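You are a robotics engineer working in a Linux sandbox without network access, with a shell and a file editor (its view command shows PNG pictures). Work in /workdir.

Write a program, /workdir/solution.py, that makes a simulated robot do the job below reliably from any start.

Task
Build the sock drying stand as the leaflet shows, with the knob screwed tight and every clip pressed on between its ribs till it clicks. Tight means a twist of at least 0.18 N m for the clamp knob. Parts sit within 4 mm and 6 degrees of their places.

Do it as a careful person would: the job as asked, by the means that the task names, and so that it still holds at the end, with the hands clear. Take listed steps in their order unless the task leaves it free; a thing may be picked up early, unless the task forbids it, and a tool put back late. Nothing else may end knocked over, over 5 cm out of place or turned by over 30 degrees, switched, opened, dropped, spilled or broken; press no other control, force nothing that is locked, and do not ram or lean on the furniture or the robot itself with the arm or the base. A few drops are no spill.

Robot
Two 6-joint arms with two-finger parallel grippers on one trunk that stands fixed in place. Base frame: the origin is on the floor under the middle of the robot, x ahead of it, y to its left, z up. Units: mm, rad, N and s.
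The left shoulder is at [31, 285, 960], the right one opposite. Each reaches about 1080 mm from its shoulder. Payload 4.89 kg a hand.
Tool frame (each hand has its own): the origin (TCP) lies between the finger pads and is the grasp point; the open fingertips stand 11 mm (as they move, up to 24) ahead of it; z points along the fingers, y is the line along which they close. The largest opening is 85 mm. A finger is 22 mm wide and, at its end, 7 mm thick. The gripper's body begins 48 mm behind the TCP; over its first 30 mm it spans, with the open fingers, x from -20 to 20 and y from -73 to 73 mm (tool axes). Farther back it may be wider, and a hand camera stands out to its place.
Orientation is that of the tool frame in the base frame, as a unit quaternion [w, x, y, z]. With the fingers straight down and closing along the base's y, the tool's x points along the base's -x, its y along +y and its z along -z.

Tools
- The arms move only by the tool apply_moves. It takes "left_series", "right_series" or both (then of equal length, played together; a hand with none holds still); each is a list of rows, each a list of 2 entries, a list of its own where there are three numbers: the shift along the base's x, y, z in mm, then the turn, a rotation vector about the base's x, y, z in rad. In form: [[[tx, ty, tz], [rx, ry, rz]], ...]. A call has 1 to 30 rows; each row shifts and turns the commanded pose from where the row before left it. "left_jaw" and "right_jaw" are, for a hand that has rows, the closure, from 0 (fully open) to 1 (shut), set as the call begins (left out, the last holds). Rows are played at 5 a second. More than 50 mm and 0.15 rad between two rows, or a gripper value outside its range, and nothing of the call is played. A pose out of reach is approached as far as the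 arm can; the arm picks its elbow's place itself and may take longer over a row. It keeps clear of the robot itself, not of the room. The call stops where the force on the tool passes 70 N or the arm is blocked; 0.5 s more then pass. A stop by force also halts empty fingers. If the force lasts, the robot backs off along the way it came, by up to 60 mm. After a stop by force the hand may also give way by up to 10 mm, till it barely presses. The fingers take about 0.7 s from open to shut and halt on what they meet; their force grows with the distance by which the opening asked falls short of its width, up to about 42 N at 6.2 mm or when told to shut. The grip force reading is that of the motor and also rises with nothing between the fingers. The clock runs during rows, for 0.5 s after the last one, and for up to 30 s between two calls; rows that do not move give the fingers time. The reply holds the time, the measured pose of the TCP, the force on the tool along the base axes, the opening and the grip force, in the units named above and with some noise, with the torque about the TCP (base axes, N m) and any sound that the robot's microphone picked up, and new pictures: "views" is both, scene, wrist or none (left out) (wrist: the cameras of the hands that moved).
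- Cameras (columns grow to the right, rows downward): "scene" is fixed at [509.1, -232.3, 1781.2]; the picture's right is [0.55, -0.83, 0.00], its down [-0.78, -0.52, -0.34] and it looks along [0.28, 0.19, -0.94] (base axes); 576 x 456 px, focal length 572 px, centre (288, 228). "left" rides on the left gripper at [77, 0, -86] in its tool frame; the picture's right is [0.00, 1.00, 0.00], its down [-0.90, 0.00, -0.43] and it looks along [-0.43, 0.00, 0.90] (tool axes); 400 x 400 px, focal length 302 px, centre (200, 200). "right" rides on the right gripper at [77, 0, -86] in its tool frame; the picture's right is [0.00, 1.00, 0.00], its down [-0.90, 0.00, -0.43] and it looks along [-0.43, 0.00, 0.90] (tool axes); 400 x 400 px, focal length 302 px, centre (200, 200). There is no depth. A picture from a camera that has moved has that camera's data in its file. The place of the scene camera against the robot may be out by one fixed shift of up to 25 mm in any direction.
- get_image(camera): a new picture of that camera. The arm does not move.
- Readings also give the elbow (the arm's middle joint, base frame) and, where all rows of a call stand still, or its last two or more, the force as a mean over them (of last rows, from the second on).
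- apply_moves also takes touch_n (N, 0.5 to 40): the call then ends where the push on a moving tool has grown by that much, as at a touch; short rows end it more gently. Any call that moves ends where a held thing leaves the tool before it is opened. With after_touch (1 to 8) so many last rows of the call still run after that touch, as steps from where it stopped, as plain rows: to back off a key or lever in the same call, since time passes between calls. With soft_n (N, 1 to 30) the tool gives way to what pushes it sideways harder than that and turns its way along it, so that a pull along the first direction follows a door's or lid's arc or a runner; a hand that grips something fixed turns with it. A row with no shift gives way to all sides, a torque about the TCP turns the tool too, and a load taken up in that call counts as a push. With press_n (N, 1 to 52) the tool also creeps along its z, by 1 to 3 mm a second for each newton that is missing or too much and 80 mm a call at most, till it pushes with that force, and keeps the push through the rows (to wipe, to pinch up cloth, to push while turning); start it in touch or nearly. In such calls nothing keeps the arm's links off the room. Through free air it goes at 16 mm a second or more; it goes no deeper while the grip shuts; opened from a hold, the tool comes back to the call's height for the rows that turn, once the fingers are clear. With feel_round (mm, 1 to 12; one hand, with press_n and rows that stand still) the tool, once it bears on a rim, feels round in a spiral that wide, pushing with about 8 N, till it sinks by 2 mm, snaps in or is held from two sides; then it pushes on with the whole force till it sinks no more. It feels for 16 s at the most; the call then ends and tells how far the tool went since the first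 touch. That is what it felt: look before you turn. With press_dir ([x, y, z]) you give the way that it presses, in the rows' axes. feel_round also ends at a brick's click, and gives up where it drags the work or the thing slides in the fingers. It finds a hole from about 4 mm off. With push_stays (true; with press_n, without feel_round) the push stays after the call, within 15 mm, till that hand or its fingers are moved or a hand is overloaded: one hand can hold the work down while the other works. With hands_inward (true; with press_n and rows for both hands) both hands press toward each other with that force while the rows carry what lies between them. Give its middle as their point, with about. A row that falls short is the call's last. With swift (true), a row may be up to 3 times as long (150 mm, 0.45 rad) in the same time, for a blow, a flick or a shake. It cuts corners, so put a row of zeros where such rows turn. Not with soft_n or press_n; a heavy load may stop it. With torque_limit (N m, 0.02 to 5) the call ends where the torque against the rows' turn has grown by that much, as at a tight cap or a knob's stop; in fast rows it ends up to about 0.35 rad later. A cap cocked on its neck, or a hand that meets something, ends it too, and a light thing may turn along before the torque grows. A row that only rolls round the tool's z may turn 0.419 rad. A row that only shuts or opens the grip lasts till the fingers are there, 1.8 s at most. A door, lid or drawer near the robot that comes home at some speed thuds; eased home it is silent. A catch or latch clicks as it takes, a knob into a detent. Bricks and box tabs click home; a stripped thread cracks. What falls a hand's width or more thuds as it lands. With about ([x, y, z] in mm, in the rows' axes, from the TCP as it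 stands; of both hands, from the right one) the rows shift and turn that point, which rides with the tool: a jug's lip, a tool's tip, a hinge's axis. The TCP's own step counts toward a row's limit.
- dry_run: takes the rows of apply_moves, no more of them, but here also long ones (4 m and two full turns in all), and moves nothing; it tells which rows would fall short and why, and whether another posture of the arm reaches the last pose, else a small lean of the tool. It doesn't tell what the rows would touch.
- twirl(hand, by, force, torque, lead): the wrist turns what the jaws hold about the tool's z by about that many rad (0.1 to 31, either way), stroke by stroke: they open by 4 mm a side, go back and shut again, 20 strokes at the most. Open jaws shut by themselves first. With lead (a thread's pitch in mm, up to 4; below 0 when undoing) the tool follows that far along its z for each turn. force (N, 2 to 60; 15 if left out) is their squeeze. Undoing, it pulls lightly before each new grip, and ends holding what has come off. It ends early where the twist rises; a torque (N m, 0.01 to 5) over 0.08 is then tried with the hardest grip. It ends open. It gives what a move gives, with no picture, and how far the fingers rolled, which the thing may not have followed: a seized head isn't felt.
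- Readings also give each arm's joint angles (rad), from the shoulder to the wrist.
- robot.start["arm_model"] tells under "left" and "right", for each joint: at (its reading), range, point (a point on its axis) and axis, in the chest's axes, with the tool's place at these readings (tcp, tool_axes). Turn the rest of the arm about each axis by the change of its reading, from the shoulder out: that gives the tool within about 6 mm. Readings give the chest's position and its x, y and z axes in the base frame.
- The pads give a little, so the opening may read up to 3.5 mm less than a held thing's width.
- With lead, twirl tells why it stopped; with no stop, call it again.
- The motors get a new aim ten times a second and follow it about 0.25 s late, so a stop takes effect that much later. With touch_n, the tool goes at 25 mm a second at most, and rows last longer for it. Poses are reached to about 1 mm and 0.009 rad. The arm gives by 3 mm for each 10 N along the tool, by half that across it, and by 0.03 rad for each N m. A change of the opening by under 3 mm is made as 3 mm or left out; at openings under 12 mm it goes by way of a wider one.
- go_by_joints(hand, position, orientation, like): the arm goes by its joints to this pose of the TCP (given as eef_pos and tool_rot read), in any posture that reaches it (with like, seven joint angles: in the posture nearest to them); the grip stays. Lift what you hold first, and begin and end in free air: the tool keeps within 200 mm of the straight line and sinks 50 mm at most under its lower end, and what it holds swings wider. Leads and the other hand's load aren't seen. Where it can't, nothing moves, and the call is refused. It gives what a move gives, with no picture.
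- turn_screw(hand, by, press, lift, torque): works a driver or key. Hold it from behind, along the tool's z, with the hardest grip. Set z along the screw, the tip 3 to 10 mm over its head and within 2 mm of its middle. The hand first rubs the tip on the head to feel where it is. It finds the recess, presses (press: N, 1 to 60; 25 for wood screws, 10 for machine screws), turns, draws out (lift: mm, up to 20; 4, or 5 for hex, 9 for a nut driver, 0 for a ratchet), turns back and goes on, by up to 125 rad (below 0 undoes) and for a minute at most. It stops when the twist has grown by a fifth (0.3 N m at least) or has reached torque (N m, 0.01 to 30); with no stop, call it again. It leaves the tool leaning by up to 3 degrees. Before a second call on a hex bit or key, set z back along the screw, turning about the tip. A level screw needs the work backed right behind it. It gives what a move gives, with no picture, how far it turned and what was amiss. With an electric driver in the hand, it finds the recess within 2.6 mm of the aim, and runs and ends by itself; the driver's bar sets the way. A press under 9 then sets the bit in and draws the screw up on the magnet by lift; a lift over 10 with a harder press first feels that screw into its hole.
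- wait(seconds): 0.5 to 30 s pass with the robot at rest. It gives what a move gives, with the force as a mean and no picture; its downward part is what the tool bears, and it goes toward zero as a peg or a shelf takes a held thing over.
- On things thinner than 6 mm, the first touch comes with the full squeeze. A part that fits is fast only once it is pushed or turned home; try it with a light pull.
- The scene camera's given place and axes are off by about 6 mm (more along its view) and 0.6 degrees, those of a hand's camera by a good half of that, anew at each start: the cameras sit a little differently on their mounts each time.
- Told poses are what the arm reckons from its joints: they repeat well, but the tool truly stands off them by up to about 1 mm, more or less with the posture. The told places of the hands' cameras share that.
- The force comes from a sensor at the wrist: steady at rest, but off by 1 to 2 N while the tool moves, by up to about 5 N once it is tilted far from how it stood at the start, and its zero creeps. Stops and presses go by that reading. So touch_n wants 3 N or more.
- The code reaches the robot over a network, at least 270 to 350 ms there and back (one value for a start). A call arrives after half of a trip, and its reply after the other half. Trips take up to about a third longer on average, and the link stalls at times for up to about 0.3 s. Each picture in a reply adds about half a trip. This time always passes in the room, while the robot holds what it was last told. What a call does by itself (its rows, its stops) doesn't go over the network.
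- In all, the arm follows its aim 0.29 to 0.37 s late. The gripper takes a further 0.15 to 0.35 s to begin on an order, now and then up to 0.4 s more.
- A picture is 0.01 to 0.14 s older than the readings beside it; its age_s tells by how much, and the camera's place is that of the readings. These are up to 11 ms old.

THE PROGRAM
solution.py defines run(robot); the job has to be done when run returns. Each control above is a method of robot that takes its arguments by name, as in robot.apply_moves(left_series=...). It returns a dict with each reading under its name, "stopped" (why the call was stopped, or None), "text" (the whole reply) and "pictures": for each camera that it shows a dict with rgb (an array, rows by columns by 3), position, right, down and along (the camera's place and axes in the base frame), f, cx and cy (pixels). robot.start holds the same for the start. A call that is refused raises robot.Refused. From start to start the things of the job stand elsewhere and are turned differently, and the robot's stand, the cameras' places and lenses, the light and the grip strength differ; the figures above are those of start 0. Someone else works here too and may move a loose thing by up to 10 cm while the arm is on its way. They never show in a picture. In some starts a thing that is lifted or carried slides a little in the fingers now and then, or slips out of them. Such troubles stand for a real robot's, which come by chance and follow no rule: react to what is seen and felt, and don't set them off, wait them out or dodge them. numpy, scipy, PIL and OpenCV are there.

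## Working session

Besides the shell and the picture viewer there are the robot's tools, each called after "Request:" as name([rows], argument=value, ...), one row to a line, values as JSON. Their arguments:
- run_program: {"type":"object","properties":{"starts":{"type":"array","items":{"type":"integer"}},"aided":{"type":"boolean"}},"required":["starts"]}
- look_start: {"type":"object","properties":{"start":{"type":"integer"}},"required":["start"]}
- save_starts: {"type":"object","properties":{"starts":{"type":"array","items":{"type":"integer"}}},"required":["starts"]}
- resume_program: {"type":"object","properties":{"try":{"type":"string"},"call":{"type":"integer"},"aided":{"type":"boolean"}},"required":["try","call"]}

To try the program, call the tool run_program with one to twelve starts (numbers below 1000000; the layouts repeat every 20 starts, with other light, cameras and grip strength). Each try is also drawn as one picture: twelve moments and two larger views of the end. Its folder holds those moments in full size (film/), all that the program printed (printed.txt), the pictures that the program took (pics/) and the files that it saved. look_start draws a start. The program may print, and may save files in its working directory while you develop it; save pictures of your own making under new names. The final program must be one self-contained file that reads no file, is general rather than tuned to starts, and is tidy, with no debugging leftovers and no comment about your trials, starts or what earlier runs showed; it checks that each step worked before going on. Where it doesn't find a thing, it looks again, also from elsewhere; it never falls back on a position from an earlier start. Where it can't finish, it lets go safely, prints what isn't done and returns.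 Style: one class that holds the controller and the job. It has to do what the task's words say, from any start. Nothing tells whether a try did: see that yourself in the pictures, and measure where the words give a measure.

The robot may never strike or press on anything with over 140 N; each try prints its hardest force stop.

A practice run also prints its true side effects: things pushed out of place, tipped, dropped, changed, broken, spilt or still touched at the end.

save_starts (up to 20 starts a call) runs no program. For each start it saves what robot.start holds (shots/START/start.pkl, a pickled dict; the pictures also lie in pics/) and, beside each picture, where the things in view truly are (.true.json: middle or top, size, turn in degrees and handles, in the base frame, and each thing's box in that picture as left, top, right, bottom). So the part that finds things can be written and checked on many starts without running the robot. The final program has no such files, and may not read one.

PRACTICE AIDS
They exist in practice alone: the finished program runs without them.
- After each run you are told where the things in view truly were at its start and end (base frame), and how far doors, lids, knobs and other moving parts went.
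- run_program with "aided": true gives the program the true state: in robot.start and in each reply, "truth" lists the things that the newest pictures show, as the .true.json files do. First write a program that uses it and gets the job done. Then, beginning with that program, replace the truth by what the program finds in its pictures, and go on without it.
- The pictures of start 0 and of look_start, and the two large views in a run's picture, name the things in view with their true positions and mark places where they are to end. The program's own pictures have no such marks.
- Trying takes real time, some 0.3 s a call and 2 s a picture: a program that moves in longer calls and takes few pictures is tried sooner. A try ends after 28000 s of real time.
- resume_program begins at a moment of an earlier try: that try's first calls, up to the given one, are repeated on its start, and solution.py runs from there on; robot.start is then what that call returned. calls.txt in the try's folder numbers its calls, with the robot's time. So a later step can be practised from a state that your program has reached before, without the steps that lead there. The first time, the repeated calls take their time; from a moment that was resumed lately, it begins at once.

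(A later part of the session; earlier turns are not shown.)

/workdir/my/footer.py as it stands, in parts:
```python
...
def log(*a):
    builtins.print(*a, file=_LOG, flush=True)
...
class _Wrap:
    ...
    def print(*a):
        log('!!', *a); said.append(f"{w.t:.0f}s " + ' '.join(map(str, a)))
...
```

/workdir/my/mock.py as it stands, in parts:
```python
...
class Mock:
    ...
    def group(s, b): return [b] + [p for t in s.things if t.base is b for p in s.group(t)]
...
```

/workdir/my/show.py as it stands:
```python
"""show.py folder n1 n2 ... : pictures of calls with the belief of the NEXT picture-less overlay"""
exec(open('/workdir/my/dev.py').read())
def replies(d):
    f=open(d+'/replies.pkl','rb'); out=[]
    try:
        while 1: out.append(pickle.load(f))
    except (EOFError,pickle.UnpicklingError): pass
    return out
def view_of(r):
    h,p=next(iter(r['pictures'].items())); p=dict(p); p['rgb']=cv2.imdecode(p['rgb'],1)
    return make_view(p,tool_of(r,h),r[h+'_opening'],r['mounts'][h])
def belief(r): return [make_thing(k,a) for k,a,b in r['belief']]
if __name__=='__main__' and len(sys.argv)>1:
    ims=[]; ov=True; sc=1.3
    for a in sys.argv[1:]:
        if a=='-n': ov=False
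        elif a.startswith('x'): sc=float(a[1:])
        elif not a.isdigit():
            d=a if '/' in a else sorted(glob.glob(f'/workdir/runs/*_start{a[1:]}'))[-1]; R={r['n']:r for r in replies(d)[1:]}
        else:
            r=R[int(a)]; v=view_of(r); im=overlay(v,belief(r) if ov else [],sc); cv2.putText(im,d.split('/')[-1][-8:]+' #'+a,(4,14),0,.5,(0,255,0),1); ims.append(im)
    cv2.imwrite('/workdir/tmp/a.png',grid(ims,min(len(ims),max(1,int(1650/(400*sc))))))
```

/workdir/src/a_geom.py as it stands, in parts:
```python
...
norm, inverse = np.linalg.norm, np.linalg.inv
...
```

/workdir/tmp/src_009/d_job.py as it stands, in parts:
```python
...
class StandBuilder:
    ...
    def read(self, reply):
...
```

```bash
cd /workdir; cat > tmp/clips.py <<'E'
import pickle,glob,re,sys,numpy as np
from scipy.spatial.transform import Rotation as R
def load(d):
    f=open(d+'/replies.pkl','rb'); out=[pickle.load(f)]
    while 1:
        try: out.append(pickle.load(f))
        except EOFError: return out
first=True
for s in sys.argv[1:]:
    d=sorted(glob.glob(f'runs/*_start{s}'))[-1]; rs=load(d)
    L=open(d+'/log.txt').read().split('\n')
    for i,l in enumerate(L):
        m=re.match(r'\s+push_home (blue|yellow)@.*-> (\w+)',l)
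        if not m: continue
        n=int(re.match(r'\s+#(\d+)',L[i-1]).group(1))
        k=n
        while not rs[k].get('pictures'): k-=1
        h='left' if 'left_series' in rs[k]['args'] else 'right'
        T=rs[k]['truth']; T=T['things'] if isinstance(T,dict) else T
        if first: print([t for t in T if 'arm' in t['name']][0]); first=False
        p0=np.array(rs[k][h+'_eef_pos']); p1=np.array(rs[k+2][h+'_eef_pos'])
        clip=min([t for t in T if m.group(1) in t['name']],key=lambda t:np.linalg.norm(t['centre']-p0))
        c=np.array(clip['centre'])+p1-p0
        arms=[t for t in T if 'stand arm' in t['name']]
        if not arms: print(s,n,'no arm'); continue
        def loc(t):
            a=np.radians(t['yaw']); u=np.array([np.cos(a),np.sin(a),0]); v=np.array([-u[1],u[0],0]); w=c-t['centre']
            return w@u+62-(52 if m.group(1)=='blue' else 108), w@v, w[2]
        arm=min(arms,key=lambda t:np.hypot(*loc(t)[:2]))
        a=loc(arm)
        w,x,y,z=rs[k][h+'_tool_rot']; tz=R.from_quat([x,y,z,w]).as_matrix()[:,2]
        zs=' '.join(f"{rs[j][h+'_eef_pos'][2]-p1[2]:.1f}/{rs[j][h+'_contact_force'][2]:.0f}" for j in range(k+3,n+1))
        print(s,n,m.group(1)[0],h[0],m.group(2)[0],f"along{a[0]:5.1f} across{a[1]:5.1f} dz{a[2]:5.1f} dyaw{(clip['yaw']-arm['yaw']+90)%180-90:3.0f} ctilt{clip['tilt']} atilt{arm['tilt']} ayaw{arm['yaw']:4.0f} az{arm['centre'][2]:.1f} tooltilt{np.degrees(np.arccos(-tz[2])):3.0f} g{rs[k][h+'_grasp_force']:.0f}",zs)
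E
python3 tmp/clips.py 100 110 111 116 118
```

```text
{'name': 'arm hub', 'centre': [726.0, -58.0, 942.0], 'size': [58.0, 58.0, 24.0], 'yaw': 77.0, 'tilt': 0, 'foot_top_z': [930.0, 954.0]}
100 239 b r F along -1.5 across  1.5 dz -3.7 dyaw -2 ctilt1 atilt0 ayaw-102 az953.0 tooltilt  0 g40 -0.9/13 -1.3/20 -3.4/28
100 244 b r T along -3.8 across -0.9 dz -4.9 dyaw -3 ctilt5 atilt0 ayaw-101 az952.0 tooltilt  1 g40 -2.1/12
100 253 b r T along  1.4 across  0.6 dz -5.3 dyaw  1 ctilt1 atilt0 ayaw  77 az952.0 tooltilt 15 g40 
100 261 b r T along  1.1 across  0.1 dz -5.8 dyaw  0 ctilt0 atilt0 ayaw 167 az952.0 tooltilt 15 g40 
100 277 b r T along  0.1 across  0.5 dz -6.0 dyaw  0 ctilt2 atilt0 ayaw -14 az952.0 tooltilt 30 g40 
100 287 y r T along  2.3 across  0.9 dz -7.2 dyaw  0 ctilt1 atilt0 ayaw  77 az952.0 tooltilt 15 g40 -3.0/10 -4.4/20
100 296 y r T along  1.4 across  0.1 dz -7.2 dyaw  0 ctilt0 atilt1 ayaw-102 az954.0 tooltilt 15 g40 -3.1/12
100 305 y r T along -1.0 across -0.3 dz -5.4 dyaw  2 ctilt0 atilt0 ayaw 167 az952.0 tooltilt 30 g39 -2.9/13
100 325 y r T along -1.7 across -0.9 dz -6.1 dyaw -3 ctilt3 atilt0 ayaw -13 az953.0 tooltilt 30 g40 
110 210 b r T along  2.2 across -0.3 dz -6.2 dyaw  0 ctilt0 atilt3 ayaw -17 az950.0 tooltilt  0 g26 -2.6/9
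110 221 b r F along -0.3 across  0.5 dz -3.7 dyaw  0 ctilt0 atilt3 ayaw 163 az950.0 tooltilt 15 g26 -2.2/11 -3.0/21 -7.2/26
110 228 b r F along -5.7 across  0.8 dz -5.2 dyaw  0 ctilt11 atilt3 ayaw 163 az950.0 tooltilt 15 g26 -1.5/11 -2.4/21 -3.0/30
110 235 b r F along -1.4 across  0.6 dz -3.9 dyaw  0 ctilt2 atilt3 ayaw 163 az950.0 tooltilt 28 g26 -1.4/11 -2.4/21 -2.9/30
110 250 b r T along  3.7 across -1.1 dz -7.7 dyaw  0 ctilt1 atilt3 ayaw 163 az950.0 tooltilt  0 g26 -1.8/12 -2.5/22 -6.0/26
110 262 b l F along -0.2 across  0.2 dz -3.5 dyaw  0 ctilt0 atilt3 ayaw-107 az950.0 tooltilt 15 g26 -1.6/10 -3.3/20 -6.9/25
110 269 b l F along -5.2 across -0.7 dz -7.3 dyaw  0 ctilt10 atilt3 ayaw-107 az950.0 tooltilt 16 g26 -1.5/11 -2.8/20 -4.5/29
110 276 b l F along -2.2 across -0.7 dz -4.2 dyaw  0 ctilt3 atilt3 ayaw-107 az950.0 tooltilt 27 g26 -1.3/10 -2.8/21 -3.2/30
110 291 b l F along -1.2 across -0.4 dz -3.3 dyaw -2 ctilt0 atilt3 ayaw  73 az950.0 tooltilt 15 g26 -2.1/11 -3.2/20 -6.7/24
110 298 b l F along -9.3 across  0.6 dz -4.4 dyaw  0 ctilt10 atilt3 ayaw  72 az950.0 tooltilt 15 g26 -1.6/10 -2.6/20 -3.8/32
110 303 b l T along -0.8 across -0.4 dz -5.2 dyaw  0 ctilt3 atilt3 ayaw  72 az950.0 tooltilt 24 g25 -2.8/12
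110 323 b r F along -1.4 across  1.4 dz -4.1 dyaw  1 ctilt0 atilt2 ayaw-108 az951.0 tooltilt 15 g26 -1.9/12 -3.1/20 -5.3/27
110 330 b r F along -5.6 across -0.1 dz -3.5 dyaw  0 ctilt8 atilt3 ayaw-107 az950.0 tooltilt 15 g26 -2.4/10 -3.2/21 -6.0/27
110 337 b r F along -8.6 across -0.5 dz -3.1 dyaw -1 ctilt15 atilt3 ayaw-106 az950.0 tooltilt 15 g26 -2.1/11 -3.3/21 -6.7/27
110 352 b r F along -3.4 across -0.6 dz -3.9 dyaw -1 ctilt0 atilt3 ayaw-106 az950.0 tooltilt 15 g26 -2.5/11 -3.3/20 -5.3/27
110 359 b r F along -6.5 across -0.4 dz -3.0 dyaw -1 ctilt6 atilt3 ayaw-106 az950.0 tooltilt 15 g26 -2.5/12 -3.2/20 -6.2/27
110 365 b r T along -1.6 across -1.2 dz -5.7 dyaw -1 ctilt9 atilt3 ayaw-106 az950.0 tooltilt  9 g26 -3.4/10 -5.4/18
110 377 y r T along  0.2 across  0.4 dz-10.3 dyaw -1 ctilt1 atilt3 ayaw-106 az949.0 tooltilt 30 g26 -6.6/6 -9.8/18 -16.4/21
110 388 y r F along  3.9 across -1.3 dz -3.5 dyaw  0 ctilt0 atilt2 ayaw  73 az951.0 tooltilt 15 g26 -13.0/6 -16.0/17 -18.7/27
110 395 y r T along -0.8 across -0.6 dz -6.3 dyaw  0 ctilt8 atilt2 ayaw  73 az951.0 tooltilt 13 g26 -12.4/7 -16.2/16 -20.8/26
110 414 y r T along -0.8 across -0.5 dz -8.7 dyaw -3 ctilt0 atilt3 ayaw 163 az950.0 tooltilt 30 g26 -6.3/9 -8.6/18 -14.6/23
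111 226 b r T along  1.3 across  0.0 dz -5.3 dyaw  0 ctilt0 atilt0 ayaw  77 az952.0 tooltilt 15 g37 -1.4/10 -2.9/19
111 235 b r T along -0.1 across  0.0 dz -7.1 dyaw  0 ctilt1 atilt0 ayaw-103 az953.0 tooltilt 15 g37 
116 182 b r F along -2.4 across  1.6 dz -2.8 dyaw  0 ctilt0 atilt0 ayaw-103 az952.0 tooltilt 15 g35 -0.9/12 -1.2/22 -2.2/29
116 189 b r F along -4.4 across  0.2 dz -3.8 dyaw  0 ctilt1 atilt0 ayaw-102 az953.0 tooltilt 13 g35 -0.9/12 -1.2/21 -1.4/31
116 194 b r T along  0.8 across  0.9 dz -5.5 dyaw  0 ctilt1 atilt0 ayaw-101 az953.0 tooltilt 12 g35 -1.7/10
116 212 b r T along  0.8 across -0.9 dz -5.5 dyaw  0 ctilt1 atilt0 ayaw  78 az952.0 tooltilt  0 g35 -1.9/9
116 222 b r T along  3.2 across -0.4 dz -2.8 dyaw  0 ctilt1 atilt0 ayaw 167 az952.0 tooltilt 30 g35 -1.3/14 -5.3/19
116 238 b l F along  1.0 across  2.2 dz 45.4 dyaw  1 ctilt4 atilt1 ayaw -14 az954.0 tooltilt 15 g34 -1.0/8
116 243 b l T along  4.4 across -0.2 dz -3.5 dyaw  2 ctilt3 atilt0 ayaw -15 az953.0 tooltilt 15 g35 -4.5/6
116 253 y r T along  0.8 across -0.5 dz -5.5 dyaw  0 ctilt1 atilt0 ayaw 167 az952.0 tooltilt 15 g35 -2.1/11
116 263 y r T along -0.2 across  1.1 dz -6.1 dyaw  0 ctilt0 atilt1 ayaw-102 az953.0 tooltilt  0 g35 -2.7/9 -4.3/19
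116 279 y r T along  1.7 across -0.3 dz -3.4 dyaw  0 ctilt2 atilt1 ayaw -15 az953.0 tooltilt 30 g35 -3.1/11
116 296 y r T along  0.5 across  0.4 dz -5.8 dyaw -1 ctilt1 atilt1 ayaw  77 az954.0 tooltilt 30 g35 -2.8/11
118 140 b r F along -2.3 across -0.3 dz -3.3 dyaw  0 ctilt0 atilt0 ayaw 168 az953.0 tooltilt  0 g36 -0.2/14 -0.4/22 -1.6/29
118 145 b r T along  0.2 across -0.5 dz -4.7 dyaw  0 ctilt1 atilt0 ayaw 168 az952.0 tooltilt  1 g36 -1.4/11
118 155 b r T along  1.4 across -0.4 dz -5.3 dyaw  0 ctilt0 atilt0 ayaw -13 az952.0 tooltilt  0 g37 -1.4/12 -2.3/21
118 166 b r F along -1.6 across  0.3 dz -2.7 dyaw  1 ctilt0 atilt0 ayaw-103 az952.0 tooltilt  0 g37 -0.9/13 -1.2/21 -2.1/30
118 171 b r T along -1.8 across  0.9 dz -4.0 dyaw -1 ctilt1 atilt0 ayaw-102 az952.0 tooltilt  1 g37 -2.1/12
118 180 b r T along -0.0 across  0.5 dz -4.9 dyaw  0 ctilt0 atilt0 ayaw  78 az952.0 tooltilt 30 g37 -1.4/10
118 189 y r T along  0.6 across  0.2 dz -6.5 dyaw  0 ctilt0 atilt0 ayaw  78 az952.0 tooltilt 15 g37 -2.2/10
118 199 y r T along  0.6 across  0.9 dz -5.8 dyaw  1 ctilt0 atilt0 ayaw-101 az953.0 tooltilt 30 g37 -2.8/10 -4.3/20
118 267 y r F along -2.4 across -0.0 dz -4.0 dyaw  0 ctilt0 atilt0 ayaw 168 az952.0 tooltilt 30 g37 -2.5/11 -3.8/20 -7.0/26
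118 274 y r F along  5.5 across -0.9 dz -5.7 dyaw  0 ctilt7 atilt1 ayaw 168 az951.0 tooltilt 43 g37 -1.7/12 -2.2/21 -3.1/29
118 281 y r F along  0.9 across -0.6 dz -4.1 dyaw  1 ctilt5 atilt1 ayaw 167 az951.0 tooltilt 42 g37 -3.4/15 -3.7/20 -4.7/29
```

```bash
cd /workdir; for s in 110 116; do echo == $s; awk '/^tighten/{p=1} p&&/^carry_out/{exit} p' runs/009_start$s/log.txt | grep -E "torque_limit|j.*1.0|refit|^!!|touch" | sed -E "s/cpu[0-9.]+ //; s/'(right|left)_jaw'/j/; s/'torque_limit'/TL/" | cut -c1-210; done
```

```text
== 110
    #174 t657.4 r n10 {'touch_n': 4.5} p[714.3, -43.7, 1010.0] F[0.4, -0.2, 0.1] Tz0.0 o52.7 g0.0  right joints allow a turn about the tool's z of: [5.76, -0.175]
    #175 t659.6 r n1 {j: 1.0} p[714.3, -43.7, 1010.2] F[0.0, 0.2, 0.4] Tz0.02 o34.7 g25.7  right joints allow a turn about the tool's z of: [5.76, -0.175]
    #176 t663.7 r n16 {TL: 0.26} p[713.8, -43.9, 1009.2] F[0.2, 1.4, -0.1] Tz0.0 o34.4 g25.6  right joints allow a turn about the tool's z of: [0.175, -5.76]
    #177 t665.3 r n1 {j: 0.38} p[713.8, -44.0, 1009.2] F[0.1, 0.0, 0.3] Tz0.0 o52.4 g0.1  right joints allow a turn about the tool's z of: [0.175, -5.76]
    #179 t671.6 r n1 {j: 1.0} p[713.6, -44.2, 1009.0] F[0.4, 0.2, -0.1] Tz0.01 o33.5 g25.4  right joints allow a turn about the tool's z of: [5.76, -0.175]
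    #180 t677.1 r n16 {TL: 0.26} p[713.8, -43.7, 1008.3] F[0.5, 0.5, -0.1] Tz-0.02 o33.5 g25.9 stopped in row 12 (right hand): the torque grew by the amount asked; the commanded pose is right joints allow a tur
    #181 t678.8 r n1 {j: 0.38} p[713.7, -43.5, 1008.3] F[0.2, 0.1, 0.2] Tz0.0 o52.7 g0.1  right joints allow a turn about the tool's z of: [1.92, -4.014]
    #183 t684.3 r n1 {j: 1.0} p[713.5, -43.7, 1008.1] F[0.1, -0.1, 0.4] Tz0.0 o34.4 g25.5  right joints allow a turn about the tool's z of: [5.76, -0.175]
    #184 t689.7 r n16 {TL: 0.26} p[714.3, -44.3, 1007.0] F[-0.5, 0.2, 3.2] Tz0.04 o34.4 g25.7  right joints allow a turn about the tool's z of: [0.175, -5.76]
    #185 t691.3 r n1 {j: 0.38} p[714.5, -44.4, 1006.5] F[0.2, -0.4, -0.2] Tz-0.01 o53.3 g0.1  right joints allow a turn about the tool's z of: [0.175, -5.76]
    #187 t697.6 r n1 {j: 1.0} p[713.0, -43.7, 1007.4] F[0.1, -0.3, 0.1] Tz-0.01 o34.1 g26.3  right joints allow a turn about the tool's z of: [5.76, -0.175]
    #188 t702.1 r n16 {TL: 0.26} p[714.0, -44.2, 1006.2] F[-0.5, 0.4, 2.8] Tz0.01 o34.1 g26.0  right joints allow a turn about the tool's z of: [0.175, -5.76]
    #189 t703.7 r n1 {j: 0.38} p[713.9, -44.4, 1005.1] F[0.6, 0.1, 0.0] Tz0.01 o52.7 g0.0  right joints allow a turn about the tool's z of: [0.175, -5.76]
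    #191 t710.1 r n1 {j: 1.0} p[713.8, -43.6, 1005.9] F[0.3, 0.1, -0.3] Tz-0.01 o34.7 g25.5  right joints allow a turn about the tool's z of: [5.76, -0.175]
    #192 t715.0 r n16 {TL: 0.26} p[713.9, -44.2, 1004.6] F[0.3, 0.5, -0.6] Tz-0.01 o34.7 g25.2  right joints allow a turn about the tool's z of: [0.175, -5.76]
    #193 t716.6 r n1 {j: 0.38} p[713.9, -44.2, 1004.6] F[0.9, 0.1, 0.0] Tz-0.01 o52.7 g0.1  right joints allow a turn about the tool's z of: [0.175, -5.76]
    #195 t722.3 r n1 {j: 1.0} p[713.9, -43.8, 1004.9] F[0.6, 0.2, 0.1] Tz0.0 o35.3 g26.3  right joints allow a turn about the tool's z of: [5.76, -0.175]
    #196 t728.7 r n27 {TL: 0.26} p[713.5, -44.3, 1003.6] F[0.4, 0.4, 2.2] Tz0.03 o35.3 g25.8  right joints allow a turn about the tool's z of: [0.175, -5.76]
    #197 t730.3 r n1 {j: 0.38} p[713.9, -44.3, 1002.6] F[0.3, 0.5, 0.0] Tz0.0 o52.4 g0.1  right joints allow a turn about the tool's z of: [0.175, -5.76]
    #199 t737.0 r n1 {j: 1.0} p[713.7, -44.4, 1004.2] F[0.4, -0.2, 0.1] Tz0.0 o35.6 g26.0  right joints allow a turn about the tool's z of: [5.76, -0.175]
    #200 t739.3 r n30 {TL: 0.26} p[713.7, -43.5, 1003.9] F[-0.1, 0.3, 0.5] Tz-0.03 o35.6 g25.7 stopped in row 4 (right hand): the torque grew by the amount asked; the commanded pose is  right joints allow a tur
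    #202 t742.4 r n1 {j: 0.38} p[713.8, -43.6, 1003.9] F[-0.1, 0.3, 0.0] Tz0.0 o52.7 g0.0  right joints allow a turn about the tool's z of: [5.585, -0.349]
  refit pole@[711.0, -41.0, 752.0] -> fit(n561 s0.77 w0.65) err[1.4, -0.7, 0.4] yaw-17/163.0 tilt2/0
  refit hub@[716.0, -44.0, 930.0] -> fit(n504 s0.83 w0.74) err[3.5, -1.0, -0.2] yaw73/-107.0 tilt2/0
  refit arm@[698.0, -38.0, 954.0] -> fit(n111 s0.87 w0.24) err[3.5, -1.0, 5.0] yaw163/163.0 tilt2/3
  refit arm@[723.0, -25.0, 954.0] -> fit(n97 s0.97 w0.68) err[3.8, -2.0, 2.6] yaw72/73.0 tilt2/3
  refit arm@[711.0, -63.0, 954.0] -> fit(n124 s0.93 w0.88) err[3.9, -1.8, 2.0] yaw-107/-107.0 tilt2/3
  refit arm@[736.0, -50.0, 953.0] -> fit(n91 s1.00 w1.00) err[3.3, -2.4, -0.4] yaw-17/-17.0 tilt2/3
== 116
    #130 t449.5 r n10 {'touch_n': 4.5} p[720.6, -50.3, 1010.1] F[-1.1, -0.2, 0.5] Tz0.01 o52.8 g0.0  right joints allow a turn about the tool's z of: [5.76, -0.175]
    #131 t452.0 r n1 {j: 1.0} p[720.6, -50.2, 1010.5] F[-0.7, -0.1, 1.1] Tz0.01 o35.3 g34.8  right joints allow a turn about the tool's z of: [5.76, -0.175]
    #132 t453.9 r n16 {TL: 0.26} p[720.3, -49.4, 1010.2] F[-1.1, 0.0, 1.1] Tz-0.01 o35.3 g34.7 stopped in row 4 (right hand): the torque grew by the amount asked; the commanded pose is  right joints allow a tur
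    #133 t455.7 r n1 {j: 0.38} p[720.2, -49.4, 1010.2] F[-1.0, -0.2, 0.5] Tz0.01 o52.8 g0.0  right joints allow a turn about the tool's z of: [4.887, -1.047]
    #135 t459.8 r n1 {j: 1.0} p[720.6, -50.0, 1009.4] F[-0.5, -0.1, 0.3] Tz0.0 o34.6 g34.7  right joints allow a turn about the tool's z of: [5.76, -0.175]
    #136 t463.9 r n16 {TL: 0.26} p[720.5, -49.3, 1008.3] F[-2.2, 1.4, 3.6] Tz0.02 o33.8 g34.6  right joints allow a turn about the tool's z of: [0.175, -5.76]
    #137 t465.5 r n1 {j: 0.38} p[721.3, -50.0, 1007.3] F[-1.2, -0.2, 0.4] Tz-0.01 o52.8 g0.2  right joints allow a turn about the tool's z of: [0.175, -5.76]
    #139 t472.1 r n1 {j: 1.0} p[720.2, -49.0, 1008.0] F[-0.7, -0.8, 0.7] Tz0.0 o33.8 g34.7  right joints allow a turn about the tool's z of: [5.76, -0.175]
    #140 t476.3 r n16 {TL: 0.26} p[720.4, -49.8, 1006.6] F[-1.6, 1.5, 0.5] Tz0.02 o33.8 g35.3  right joints allow a turn about the tool's z of: [0.175, -5.76]
    #141 t478.1 r n1 {j: 0.38} p[720.4, -49.9, 1006.7] F[-0.6, -0.4, 0.8] Tz0.0 o52.8 g0.0  right joints allow a turn about the tool's z of: [0.175, -5.76]
    #143 t484.3 r n1 {j: 1.0} p[720.8, -49.5, 1007.2] F[-1.1, -0.1, -0.4] Tz-0.01 o35.0 g34.5  right joints allow a turn about the tool's z of: [5.76, -0.175]
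    #144 t488.4 r n16 {TL: 0.26} p[720.7, -49.1, 1005.9] F[-1.9, 0.9, 2.7] Tz0.02 o34.6 g33.6  right joints allow a turn about the tool's z of: [0.175, -5.76]
    #145 t490.2 r n1 {j: 0.38} p[720.5, -49.5, 1005.7] F[-1.0, -0.5, 0.6] Tz0.0 o52.4 g0.1  right joints allow a turn about the tool's z of: [0.175, -5.76]
    #147 t496.6 r n1 {j: 1.0} p[720.9, -49.3, 1005.5] F[-1.5, -0.2, 0.1] Tz-0.01 o35.3 g34.7  right joints allow a turn about the tool's z of: [5.76, -0.175]
    #148 t501.1 r n16 {TL: 0.26} p[720.2, -49.5, 1004.4] F[-1.8, 0.7, 0.1] Tz0.0 o35.3 g35.2  right joints allow a turn about the tool's z of: [0.175, -5.76]
    #149 t502.7 r n1 {j: 0.38} p[720.5, -50.0, 1004.6] F[-0.9, -0.4, 0.0] Tz0.0 o53.2 g0.0  right joints allow a turn about the tool's z of: [0.175, -5.76]
    #151 t508.4 r n1 {j: 1.0} p[721.0, -49.6, 1004.8] F[-0.9, -0.2, 0.7] Tz-0.01 o35.7 g34.7  right joints allow a turn about the tool's z of: [5.76, -0.175]
    #152 t512.5 r n16 {TL: 0.26} p[719.5, -49.1, 1003.6] F[-1.6, 0.6, 0.4] Tz0.0 o35.7 g35.0  right joints allow a turn about the tool's z of: [0.175, -5.76]
    #153 t514.5 r n1 {j: 0.38} p[720.2, -49.9, 1003.5] F[-0.6, -0.3, 0.3] Tz-0.01 o52.4 g0.1  right joints allow a turn about the tool's z of: [0.175, -5.76]
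    #155 t520.9 r n1 {j: 1.0} p[720.9, -49.2, 1003.2] F[-0.8, -0.5, 0.1] Tz0.0 o36.1 g35.0  right joints allow a turn about the tool's z of: [5.76, -0.175]
    #156 t528.0 r n30 {TL: 0.26} p[720.5, -49.2, 1002.2] F[-0.5, -0.8, 0.8] Tz0.03 o36.1 g34.3  right joints allow a turn about the tool's z of: [1.571, -4.363]
    #157 t532.3 r n12 {TL: 0.26} p[720.5, -49.9, 1002.1] F[-2.0, 2.0, 1.1] Tz0.04 o36.1 g35.0  right joints allow a turn about the tool's z of: [0.175, -5.76]
    #158 t534.7 r n1 {j: 0.38} p[721.0, -50.1, 1002.7] F[-1.4, -0.2, 0.6] Tz0.0 o52.4 g0.1  right joints allow a turn about the tool's z of: [0.175, -5.76]
    #160 t540.4 r n1 {j: 1.0} p[720.3, -49.5, 1003.1] F[-1.0, -0.8, 0.8] Tz-0.01 o35.7 g34.7  right joints allow a turn about the tool's z of: [5.76, -0.175]
    #161 t547.4 r n30 {TL: 0.26} p[720.3, -48.9, 1002.3] F[0.0, 2.8, -0.1] Tz0.24 o35.7 g34.3  right joints allow a turn about the tool's z of: [2.443, -3.491]
    #162 t549.1 r n19 {TL: 0.26} p[721.0, -48.9, 1002.3] F[-0.7, 0.4, 0.0] Tz-0.28 o35.7 g34.5 stopped in row 4 (right hand): the torque grew by the amount asked; the commanded pose is  right joints allow a tur
    #164 t552.2 r n1 {j: 0.38} p[721.0, -48.8, 1002.2] F[0.3, -0.6, 0.3] Tz-0.01 o52.8 g0.0  right joints allow a turn about the tool's z of: [2.094, -3.84]
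  refit pole@[720.0, -48.0, 752.0] -> fit(n515 s0.91 w0.84) err[0.2, -0.4, -0.6] yaw-13/167.0 tilt0/0
  refit hub@[720.0, -48.0, 930.0] -> fit(n444 s0.92 w0.86) err[0.3, -0.5, -0.1] yaw77/167.0 tilt0/0
  refit arm@[716.0, -67.0, 954.0] -> fit(n121 s0.95 w0.87) err[0.2, -0.4, 0.7] yaw-103/-103.0 tilt0/0
  refit arm@[701.0, -43.0, 954.0] -> fit(n82 s0.99 w0.99) err[0.3, 0.4, 0.6] yaw168/168.0 tilt0/0
  refit arm@[725.0, -28.0, 954.0] -> fit(n99 s0.98 w0.67) err[0.7, -0.2, -1.0] yaw77/78.0 tilt0/0
  refit arm@[740.0, -52.0, 954.0] -> fit(n57 s1.00 w1.00) err[0.4, -0.8, -0.9] yaw-13/-13.0 tilt0/0
```

```bash
cd /workdir; for s in 100 111 118; do echo == $s; awk '/^tighten/{p=1} p&&/^carry_out/{exit} p' runs/009_start$s/log.txt | grep -E "torque_limit| n3 \{\}|^!!" | sed -E "s/cpu[0-9.]+ //; s/'(right|left)_jaw'/j/; s/'torque_limit'/TL/" | cut -c1-210; done; ls runs/009_start110; cat runs/009_start110/printed.txt | head -20
```

```text
== 100
    #201 t768.6 r n16 {TL: 0.26} p[725.0, -58.0, 1009.2] F[0.4, -0.8, -0.6] Tz0.02 o35.2 g40.4  right joints allow a turn about the tool's z of: [0.175, -5.76]
    #205 t780.4 r n16 {TL: 0.26} p[725.4, -58.7, 1007.6] F[0.3, -2.0, -0.6] Tz0.05 o34.0 g40.3  right joints allow a turn about the tool's z of: [0.175, -5.76]
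    #209 t792.1 r n16 {TL: 0.26} p[724.9, -58.9, 1007.2] F[0.3, -1.2, 2.2] Tz0.08 o34.0 g39.7  right joints allow a turn about the tool's z of: [0.175, -5.76]
    #213 t804.6 r n16 {TL: 0.26} p[724.9, -58.5, 1005.7] F[0.5, -1.2, -0.3] Tz0.03 o34.4 g40.1  right joints allow a turn about the tool's z of: [0.175, -5.76]
    #217 t816.8 r n16 {TL: 0.26} p[725.0, -58.5, 1004.5] F[0.8, -1.3, -0.8] Tz0.02 o35.2 g39.6  right joints allow a turn about the tool's z of: [0.175, -5.76]
    #221 t831.4 r n30 {TL: 0.26} p[725.6, -57.9, 1003.8] F[1.4, -1.1, -0.8] Tz0.05 o35.6 g39.6  right joints allow a turn about the tool's z of: [1.047, -4.887]
    #222 t833.8 r n7 {TL: 0.26} p[724.6, -58.7, 1003.8] F[0.9, -2.3, -0.7] Tz0.03 o35.6 g39.9  right joints allow a turn about the tool's z of: [0.175, -5.76]
    #226 t849.4 r n30 {TL: 0.26} p[724.8, -58.3, 1002.3] F[0.3, -1.5, -0.6] Tz0.06 o35.6 g39.9  right joints allow a turn about the tool's z of: [2.443, -3.491]
    #227 t852.3 r n19 {TL: 0.26} p[725.4, -58.2, 1002.2] F[0.9, -0.9, -0.5] Tz-0.13 o35.6 g39.7 stopped in row 9 (right hand): the torque grew by the amount asked; the commanded pose is  right joints allow a tu
    #228 t853.9 r n3 {} p[725.5, -58.5, 1002.1] F[0.9, -1.3, -0.7] Tz-0.09 o35.6 g39.2  right joints allow a turn about the tool's z of: [1.571, -4.538]
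== 111
    #189 t722.0 r n16 {TL: 0.26} p[727.5, -62.8, 1009.4] F[-0.5, 1.4, 0.5] Tz0.03 o35.2 g36.8  right joints allow a turn about the tool's z of: [0.175, -5.76]
    #193 t734.6 r n16 {TL: 0.26} p[727.5, -63.6, 1008.0] F[-0.2, 1.9, 2.9] Tz0.03 o34.5 g37.0  right joints allow a turn about the tool's z of: [0.175, -5.76]
    #197 t746.9 r n16 {TL: 0.26} p[727.7, -63.9, 1006.9] F[-0.8, 1.6, 2.5] Tz0.01 o33.5 g36.5  right joints allow a turn about the tool's z of: [0.175, -5.76]
    #201 t758.8 r n16 {TL: 0.26} p[727.8, -63.2, 1005.7] F[-0.4, 1.2, 0.0] Tz-0.01 o34.1 g36.8  right joints allow a turn about the tool's z of: [0.175, -5.76]
    #205 t770.6 r n16 {TL: 0.26} p[728.0, -63.2, 1004.7] F[-0.6, 1.4, 0.0] Tz0.02 o34.8 g36.5  right joints allow a turn about the tool's z of: [0.175, -5.76]
    #209 t786.1 r n30 {TL: 0.26} p[727.7, -63.4, 1003.8] F[-0.5, 0.8, 2.6] Tz0.04 o35.2 g36.2  right joints allow a turn about the tool's z of: [1.047, -4.887]
    #210 t788.5 r n7 {TL: 0.26} p[728.5, -63.6, 1003.6] F[-1.6, 1.8, 3.1] Tz0.03 o35.2 g36.3  right joints allow a turn about the tool's z of: [0.175, -5.76]
    #214 t804.2 r n30 {TL: 0.26} p[728.1, -63.5, 1002.5] F[-0.4, 1.1, 0.1] Tz0.03 o35.6 g37.1  right joints allow a turn about the tool's z of: [2.443, -3.491]
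    #215 t808.3 r n19 {TL: 0.26} p[728.4, -64.3, 1002.7] F[-0.1, 0.2, 0.1] Tz-0.01 o33.5 g37.1 stopped in row 12 (right hand): the torque grew by the amount asked; the commanded pose is right joints allow a tur
    #216 t809.9 r n3 {} p[728.3, -64.2, 1002.7] F[-0.3, 0.9, 0.1] Tz0.01 o33.5 g36.6  right joints allow a turn about the tool's z of: [1.222, -4.712]
== 118
    #102 t350.9 r n16 {TL: 0.26} p[718.8, -52.9, 1009.2] F[0.1, 1.2, 0.7] Tz0.03 o35.3 g36.7  right joints allow a turn about the tool's z of: [0.175, -5.76]
    #106 t363.7 r n16 {TL: 0.26} p[718.8, -52.6, 1007.5] F[0.5, 0.1, 0.9] Tz0.02 o34.4 g36.0  right joints allow a turn about the tool's z of: [0.175, -5.76]
    #110 t376.1 r n16 {TL: 0.26} p[718.9, -52.6, 1006.7] F[0.6, -0.1, 0.4] Tz0.04 o33.6 g36.0  right joints allow a turn about the tool's z of: [0.175, -5.76]
    #114 t387.5 r n16 {TL: 0.26} p[718.9, -52.3, 1006.0] F[-0.1, 0.1, 2.8] Tz0.03 o34.4 g37.0  right joints allow a turn about the tool's z of: [0.175, -5.76]
    #118 t399.1 r n16 {TL: 0.26} p[718.8, -52.5, 1005.2] F[-0.8, 0.0, 3.1] Tz0.02 o35.3 g36.6  right joints allow a turn about the tool's z of: [0.175, -5.76]
    #122 t415.6 r n30 {TL: 0.26} p[718.8, -52.9, 1004.1] F[-0.9, 0.9, 3.7] Tz0.05 o35.7 g36.4  right joints allow a turn about the tool's z of: [1.047, -4.887]
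    #123 t418.0 r n7 {TL: 0.26} p[719.2, -52.5, 1003.8] F[-1.1, 0.2, 3.4] Tz0.04 o35.7 g36.9  right joints allow a turn about the tool's z of: [0.175, -5.76]
    #127 t433.6 r n30 {TL: 0.26} p[718.6, -53.2, 1003.2] F[-0.7, -0.8, 3.8] Tz0.06 o35.7 g36.8  right joints allow a turn about the tool's z of: [2.443, -3.491]
    #128 t436.4 r n19 {TL: 0.26} p[718.2, -51.9, 1002.9] F[0.0, 0.8, 2.4] Tz-0.12 o35.7 g37.3 stopped in row 9 (right hand): the torque grew by the amount asked; the commanded pose is  right joints allow a turn
    #129 t437.9 r n3 {} p[718.2, -51.9, 1002.8] F[-0.4, 0.7, 1.7] Tz-0.09 o35.7 g36.6  right joints allow a turn about the tool's z of: [1.571, -4.538]
calls.txt
film
film.png
log.txt
pics
printed.txt
replies.pkl
solution.py
9 setbacks; CRASH ~~~~~^^^^^^^^^^^^^^^^^^^^^^^^^^^^^^^^^^^^^^^^^^^^^^^^^^^^^^^^^^^^
  File "solution.py", line 1720, in call
    if s.t > TMAX or os.path.exists('/workdir/STOP'): raise TimeoutError('dev stop')
                                                      ^^^^^^^^^^^^^^^^^^^^^^^^^^^^^^
TimeoutError: dev stop
 calls 465 cpu 36
```

```bash
cd /workdir; python3 my/lg.py 118 262 300 | grep -v "refit \(arm\|hub\)" | cut -c1-200
```

```text
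  #262 t837.5 r n27 {V} p[600.4,-27.3,1051.1] F[0.0,0.5,-1.8] Tz0.07 o21.2 g36.6 
  see_held yellow@[606.0,-28.0,989.0] -> True err[6.2,-1.1,0.4] yaw168/-12.0 tilt12/0
  refit pole@[719.0,-54.0,752.0] -> fit(n163 s0.93 w0.89) err[1.7,-0.5,0.4] yaw-12/168.0 tilt0/0
  #263 t839.9 r n4 {} p[600.6,-27.8,1038.5] F[0.9,1.0,-1.5] Tz0.16 o21.2 g36.9 
  #264 t844.1 r n18 {T: 4.5} p[600.8,-28.2,984.1] F[-1.7,0.7,0.8] Tz0.08 o21.2 g37.1 stopped in row 17 (right hand): the force on the tool changed by as mu
  #265 t845.6 r n3 {press_n: 13,dn} p[599.3,-27.9,981.6] F[-5.9,2.2,10.6] Tz0.15 o21.2 g36.7 
  #266 t847.2 r n3 {press_n: 22,dn} p[597.9,-27.0,980.3] F[-11.1,2.5,20.3] Tz0.13 o21.2 g36.9 
  #267 t848.7 r n3 {press_n: 32,dn} p[597.1,-26.1,977.1] F[-13.5,4.4,26.0] Tz0.1 o21.2 g36.4 
  push_home yellow@[589.0,-24.0,916.0] -> False err[-4.8,1.5,-72.7] yaw169/-12.0 tilt0/0
  #268 t850.1 r n15 {T: 4.5} p[598.2,-26.4,978.6] F[-1.2,0.7,3.7] Tz0.1 o21.2 g36.9 stopped in row 3 (right hand): the force on the tool changed by as muc
  #269 t852.3 r n6 {V} p[600.9,-28.6,1048.5] F[0.8,1.1,-1.0] Tz0.17 o21.2 g36.9 
  see_held yellow@[592.0,-27.0,988.0] -> True err[3.5,-0.8,-1.0] yaw169/-12.0 tilt0/7
  refit pole@[719.0,-54.0,752.0] -> fit(n123 s0.97 w0.94) err[1.5,-0.0,-0.6] yaw-12/167.0 tilt1/1
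  #270 t854.3 r n3 {} p[598.0,-25.1,1036.2] F[0.7,1.1,-0.2] Tz0.18 o21.2 g36.8 
  #271 t858.8 r n18 {T: 4.5} p[596.7,-26.0,978.8] F[-0.3,0.7,1.7] Tz0.09 o21.2 g36.7 stopped in row 18 (right hand): the force on the tool changed by as mu
  #272 t860.3 r n3 {press_n: 13,dn} p[596.5,-25.9,977.1] F[-1.2,0.8,11.7] Tz0.1 o21.2 g36.6 
  #273 t861.9 r n3 {press_n: 22,dn} p[596.5,-25.8,976.6] F[-4.7,0.9,20.8] Tz0.07 o21.2 g36.7 
  #274 t863.4 r n3 {press_n: 32,dn} p[596.6,-25.7,975.7] F[-5.4,1.1,29.3] Tz0.1 o21.2 g36.9 
  push_home yellow@[588.0,-24.0,915.0] -> False err[-0.6,2.1,-73.8] yaw168/-12.0 tilt0/7
  #275 t864.7 r n15 {T: 4.5} p[597.0,-25.9,977.4] F[-0.2,1.8,3.0] Tz0.22 o21.2 g37.2 stopped in row 2 (right hand): the force on the tool changed by as muc
  #276 t866.9 r n6 {V} p[599.3,-26.5,1047.0] F[0.2,0.2,-1.0] Tz0.06 o21.2 g37.1 
  see_held yellow@[591.0,-25.0,986.0] -> True err[2.6,-0.6,-1.2] yaw168/-12.0 tilt0/5
  refit pole@[719.0,-54.0,752.0] -> fit(n120 s0.93 w0.87) err[1.8,0.1,-0.6] yaw-12/167.0 tilt1/1
  #277 t868.8 r n3 {} p[599.3,-26.7,1034.3] F[1.3,1.5,-0.6] Tz0.23 o21.2 g36.9 
  #278 t873.1 r n18 {T: 4.5} p[598.7,-25.4,979.9] F[0.5,-0.1,-1.6] Tz0.07 o21.2 g37.1 stopped in row 17 (right hand): the force on the tool changed by as mu
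  #279 t874.6 r n3 {press_n: 13,dn} p[597.6,-24.8,976.5] F[-5.8,0.3,15.4] Tz0.14 o21.2 g36.9 
  #280 t876.2 r n3 {press_n: 22,dn} p[597.6,-24.5,976.2] F[-5.2,1.5,20.5] Tz0.15 o21.2 g36.8 
  #281 t877.8 r n3 {press_n: 32,dn} p[597.4,-24.6,975.2] F[-6.3,1.0,29.2] Tz0.11 o21.2 g36.8 
  push_home yellow@[588.0,-23.0,915.0] -> False err[0.5,1.3,-73.0] yaw167/-12.0 tilt1/5
  #282 t879.1 r n15 {T: 4.5} p[598.2,-25.2,976.9] F[-0.3,1.3,1.4] Tz0.16 o21.2 g36.8 stopped in row 2 (right hand): the force on the tool changed by as muc | heard: snap
!! Setback: the yellow does not go into its seat.
  #283 t880.5 r n16 {T: 4.5} p[600.0,-25.6,978.5] F[2.5,-0.2,-1.6] Tz0.1 o21.2 g37.0 stopped in row 3 (right hand): the force on the tool changed by as muc
put_away right
set_down right [703.1,-338.2,740.0] hd180.0 up[0.0,0.0,1.0]
  #284 t886.0 r n21 {V} p[712.0,-343.6,889.8] F[-0.3,-13.0,39.9] Tz0.75 o41.6 g36.1 
!! Setback: the hand fell short.
put_away right
set_down right [718.1,-323.2,740.0] hd180.0 up[0.0,0.0,1.0]
  #285 t887.7 r n3 {V} p[725.7,-319.6,861.5] F[-3.0,-3.5,13.5] Tz0.65 o48.3 g36.8 
  see_held yellow@[717.0,-319.0,801.0] -> False err[7.2,11.8,18.2] yaw180/-110.0 tilt1/77
  #286 t889.4 r n20 {T: 4.5} p[726.4,-319.7,866.6] F[0.0,0.0,8.3] Tz0.29 o44.7 g37.0 stopped in row 3 (right hand): the force on the tool changed by as muc
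  #287 t890.9 r n2 {} p[726.7,-323.0,872.4] F[-0.6,1.5,6.8] Tz0.34 o44.3 g36.6 
!! Setback: something lies where the yellow was to go.
put_away right
set_down right [718.1,-323.2,740.0] hd180.0 up[0.0,0.0,1.0]
  #288 t892.5 r n3 {V} p[727.3,-323.7,872.9] F[-2.2,-1.5,7.2] Tz0.39 o43.7 g36.6 
  see_held yellow@[719.0,-324.0,812.0] -> False err[9.6,10.0,22.6] yaw-179/-111.0 tilt0/76
  #289 t894.4 r n18 {T: 4.5} p[727.5,-325.3,871.9] F[-1.8,-0.8,3.8] Tz0.28 o39.7 g36.2 stopped in row 4 (right hand): the force on the tool changed by as muc
  #290 t895.7 r n2 {} p[726.7,-323.7,873.3] F[-0.1,-1.7,4.9] Tz0.28 o38.4 g37.4 
!! Setback: something lies where the yellow was to go.
put_away right
set_down right [718.1,-323.2,740.0] hd180.0 up[0.0,0.0,1.0]
  #291 t897.3 r n3 {V} p[727.2,-323.5,873.2] F[0.1,-2.2,5.8] Tz0.23 o38.0 g37.2 
  see_held yellow@[718.0,-324.0,812.0] -> False err[21.5,1.5,24.9] yaw180/-115.0 tilt0/84
  #292 t899.6 r n18 {T: 4.5} p[727.2,-322.9,862.6] F[0.1,0.5,-1.5] Tz0.09 o0.0 g28.3 stopped in row 6 (right hand): the force on the tool changed by as muc
!! Setback: the yellow slipped out of the hand.
  #293 t903.2 r n9 {} p[520.9,-450.6,1049.7] F[-0.6,0.4,0.7] Tz0.04 o0.0 g27.6 
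!! Not done: 2 x yellow.
END 903.2 site [715.0,-60.0,740.0] hd-13.0 up[0.0,0.0,1.0]
   leaflet [1038.8,131.7,740.0] hd-13.0 up[0.0,0.0,1.0] False
   batten [852.9,371.5,740.0] hd73.5 up[-0.0,0.0,1.0] False
   hub [715.8,-52.0,929.9] hd-12.2 up[0.02,-0.01,1.0] True
   pole [719.3,-54.3,751.9] hd-12.4 up[0.02,-0.01,1.0] True
   knob [714.6,-51.6,967.9] hd-12.4 up[0.02,-0.01,1.0] True
   arm [710.6,-71.6,954.0] hd-100.9 up[0.01,0.02,1.0] True
   arm [719.9,-32.2,953.7] hd77.3 up[-0.01,-0.02,1.0] True
   arm [734.9,-56.5,954.3] hd-12.5 up[0.02,-0.01,1.0] True
   arm [695.4,-46.9,953.4] hd167.8 up[-0.02,0.01,1.0] True
   blue [786.4,-68.3,921.6] hd167.5 up[-0.02,0.01,1.0] True
   blue [645.3,-36.3,918.1] hd167.8 up[-0.02,0.01,1.0] True
   blue [732.1,18.0,919.2] hd77.3 up[-0.01,-0.02,1.0] True
   blue [701.5,-123.1,920.5] hd79.1 up[-0.01,-0.02,1.0] True
   yellow [744.4,72.6,918.7] hd77.3 up[-0.01,-0.02,1.0] True
   yellow [690.9,-178.1,921.0] hd79.1 up[-0.01,-0.02,1.0] True
   foot [714.8,-52.9,740.0] hd-13.9 up[0.0,0.0,1.0] False
   yellow [777.8,-426.5,748.0] hd45.1 up[-1.0,-0.0,0.0] False
```

```bash
cd /workdir; python3 my/lg.py 118 199 262 | grep -v "refit \(arm\|hub\|pole\)" | cut -c1-170 | awk '!/^  #/ || /#25[6-9]|#26/'; python3 my/show.py s118 262 269 x2
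```

```text
  push_home yellow@[693.0,-180.0,912.0] -> True err[-2.6,-1.7,-78.2] yaw79/-100.0 tilt0/0
  shows_seated yellow@[694.0,-179.0,921.0] -> True err[1.7,-0.2,1.1] yaw79/-101.0 tilt0/0
carry_out plan(yellow@[779.0,-427.0,748.0] up[-1.0,-0.0,-0.0] right w21 dir[-0.35,-0.36,-0.87] cost2.6 SETDOWN@[793.1,-413.2,740.0] hd60.0 up[0.0,0.0,1.0])
  refit yellow@[779.0,-427.0,748.0] -> fit(n174 s0.56 w0.51) err[3.0,-0.2,0.0] yaw-51/-124.0 tilt90/90
!! Setback: the yellow is not where it was.
search
  restore yellow@[778.0,-426.0,748.0] -> None err[2.0,0.5,0.0] yaw-39/-124.0 tilt90/90
carry_out plan(yellow@[778.0,-426.0,748.0] up[-1.0,-0.0,0.0] right w21 dir[-0.35,-0.35,-0.87] cost3.1 SETDOWN@[793.1,-413.2,740.0] hd60.0 up[0.0,0.0,1.0])
  refit yellow@[778.0,-426.0,748.0] -> fit(n174 s0.46 w0.40) err[2.0,0.5,0.0] yaw-39/-124.0 tilt90/90
!! Setback: the yellow is not where it was.
search
!! Setback: the yellow is nowhere to be seen.
search
  restore yellow@[778.0,-426.0,748.0] -> None err[1.8,0.5,0.0] yaw-26/-124.0 tilt90/90
carry_out plan(yellow@[778.0,-426.0,748.0] up[-1.0,-0.0,0.0] right w21 dir[-0.35,-0.35,-0.87] cost3.0 SETDOWN@[793.1,-368.2,740.0] hd60.0 up[0.0,0.0,1.0])
  refit yellow@[778.0,-426.0,748.0] -> fit(n175 s0.45 w0.39) err[1.8,0.5,0.0] yaw-26/-124.0 tilt90/90
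!! Setback: the yellow is not where it was.
search
!! Setback: the yellow is nowhere to be seen.
search
  restore yellow@[778.0,-427.0,748.0] -> None err[1.5,0.2,0.0] yaw-44/-124.0 tilt90/90
carry_out plan(yellow@[1023.0,-211.0,740.0] up[0.0,-0.0,1.0] right w16 dir[0.5,0.03,-0.87] cost4.7 SETDOWN@[718.1,-323.2,740.0] hd60.0 up[0.0,0.0,1.0])
  refit yellow@[1020.0,-211.0,740.0] -> fit(n136 s0.90 w0.88) err[1.1,0.1,0.5] yaw95/-87.0 tilt0/0
take right yellow@[1020.0,-211.0,740.0] .
set_down right [718.1,-323.2,740.0] hd60.0 up[0.0,0.0,1.0] [1014.8,-211.1,866.3] hd3.4 up[-0.5,0.0,-0.87]
  see_held yellow@[718.0,-323.0,811.0] -> True err[0.4,-0.6,-0.1] yaw60/-119.0 tilt0/1
  #256 t817.3 r n17 {T: 4.5} p[711.0,-319.9,794.6] F[-0.6,0.9,3.2] Tz0.03 o16.0 g37.5 stopped in row 17 (right hand): the force on the tool changed by as mu
  #257 t819.0 r n1 {j: 0.6} p[711.0,-319.9,794.5] F[-0.9,1.1,2.2] Tz0.02 o34.0 g0.0 
  #258 t821.0 r n5 {V} p[690.1,-307.7,836.2] F[-0.5,-0.2,2.2] Tz0.06 o34.0 g0.0 
  refit yellow@[717.0,-322.0,740.0] -> fit(n160 s0.86 w0.84) err[0.4,0.6,0.5] yaw61/-120.0 tilt0/0
carry_out plan(yellow@[717.0,-322.0,740.0] up[0.0,-0.0,1.0] right w21 dir[0.24,0.44,-0.87] cost2.5 seat@[593.0,-26.0,920.0])
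  #259 t825.8 r n18 {V,j: 0.54} p[702.3,-350.6,843.8] F[0.7,1.5,3.2] Tz0.03 o39.3 g0.0 
  refit yellow@[719.0,-323.0,740.0] -> fit(n81 s0.98 w0.92) err[2.1,0.1,0.5] yaw60/-120.0 tilt0/0
take right yellow@[719.0,-323.0,740.0] .
  #260 t829.3 r n12 {T: 4.5} p[715.4,-329.1,802.7] F[0.8,1.3,2.2] Tz0.03 o39.3 g0.0 
  #261 t831.0 r n1 {j: 1.0} p[715.4,-329.2,802.7] F[0.7,0.9,2.2] Tz0.03 o21.2 g36.8 
seat_part right . [713.8,-329.1,874.6] hd-118.5 up[0.5,0.0,-0.87]
  #262 t837.5 r n27 {V} p[600.4,-27.3,1051.1] F[0.0,0.5,-1.8] Tz0.07 o21.2 g36.6 
  see_held yellow@[606.0,-28.0,989.0] -> True err[6.2,-1.1,0.4] yaw168/-12.0 tilt12/0
```

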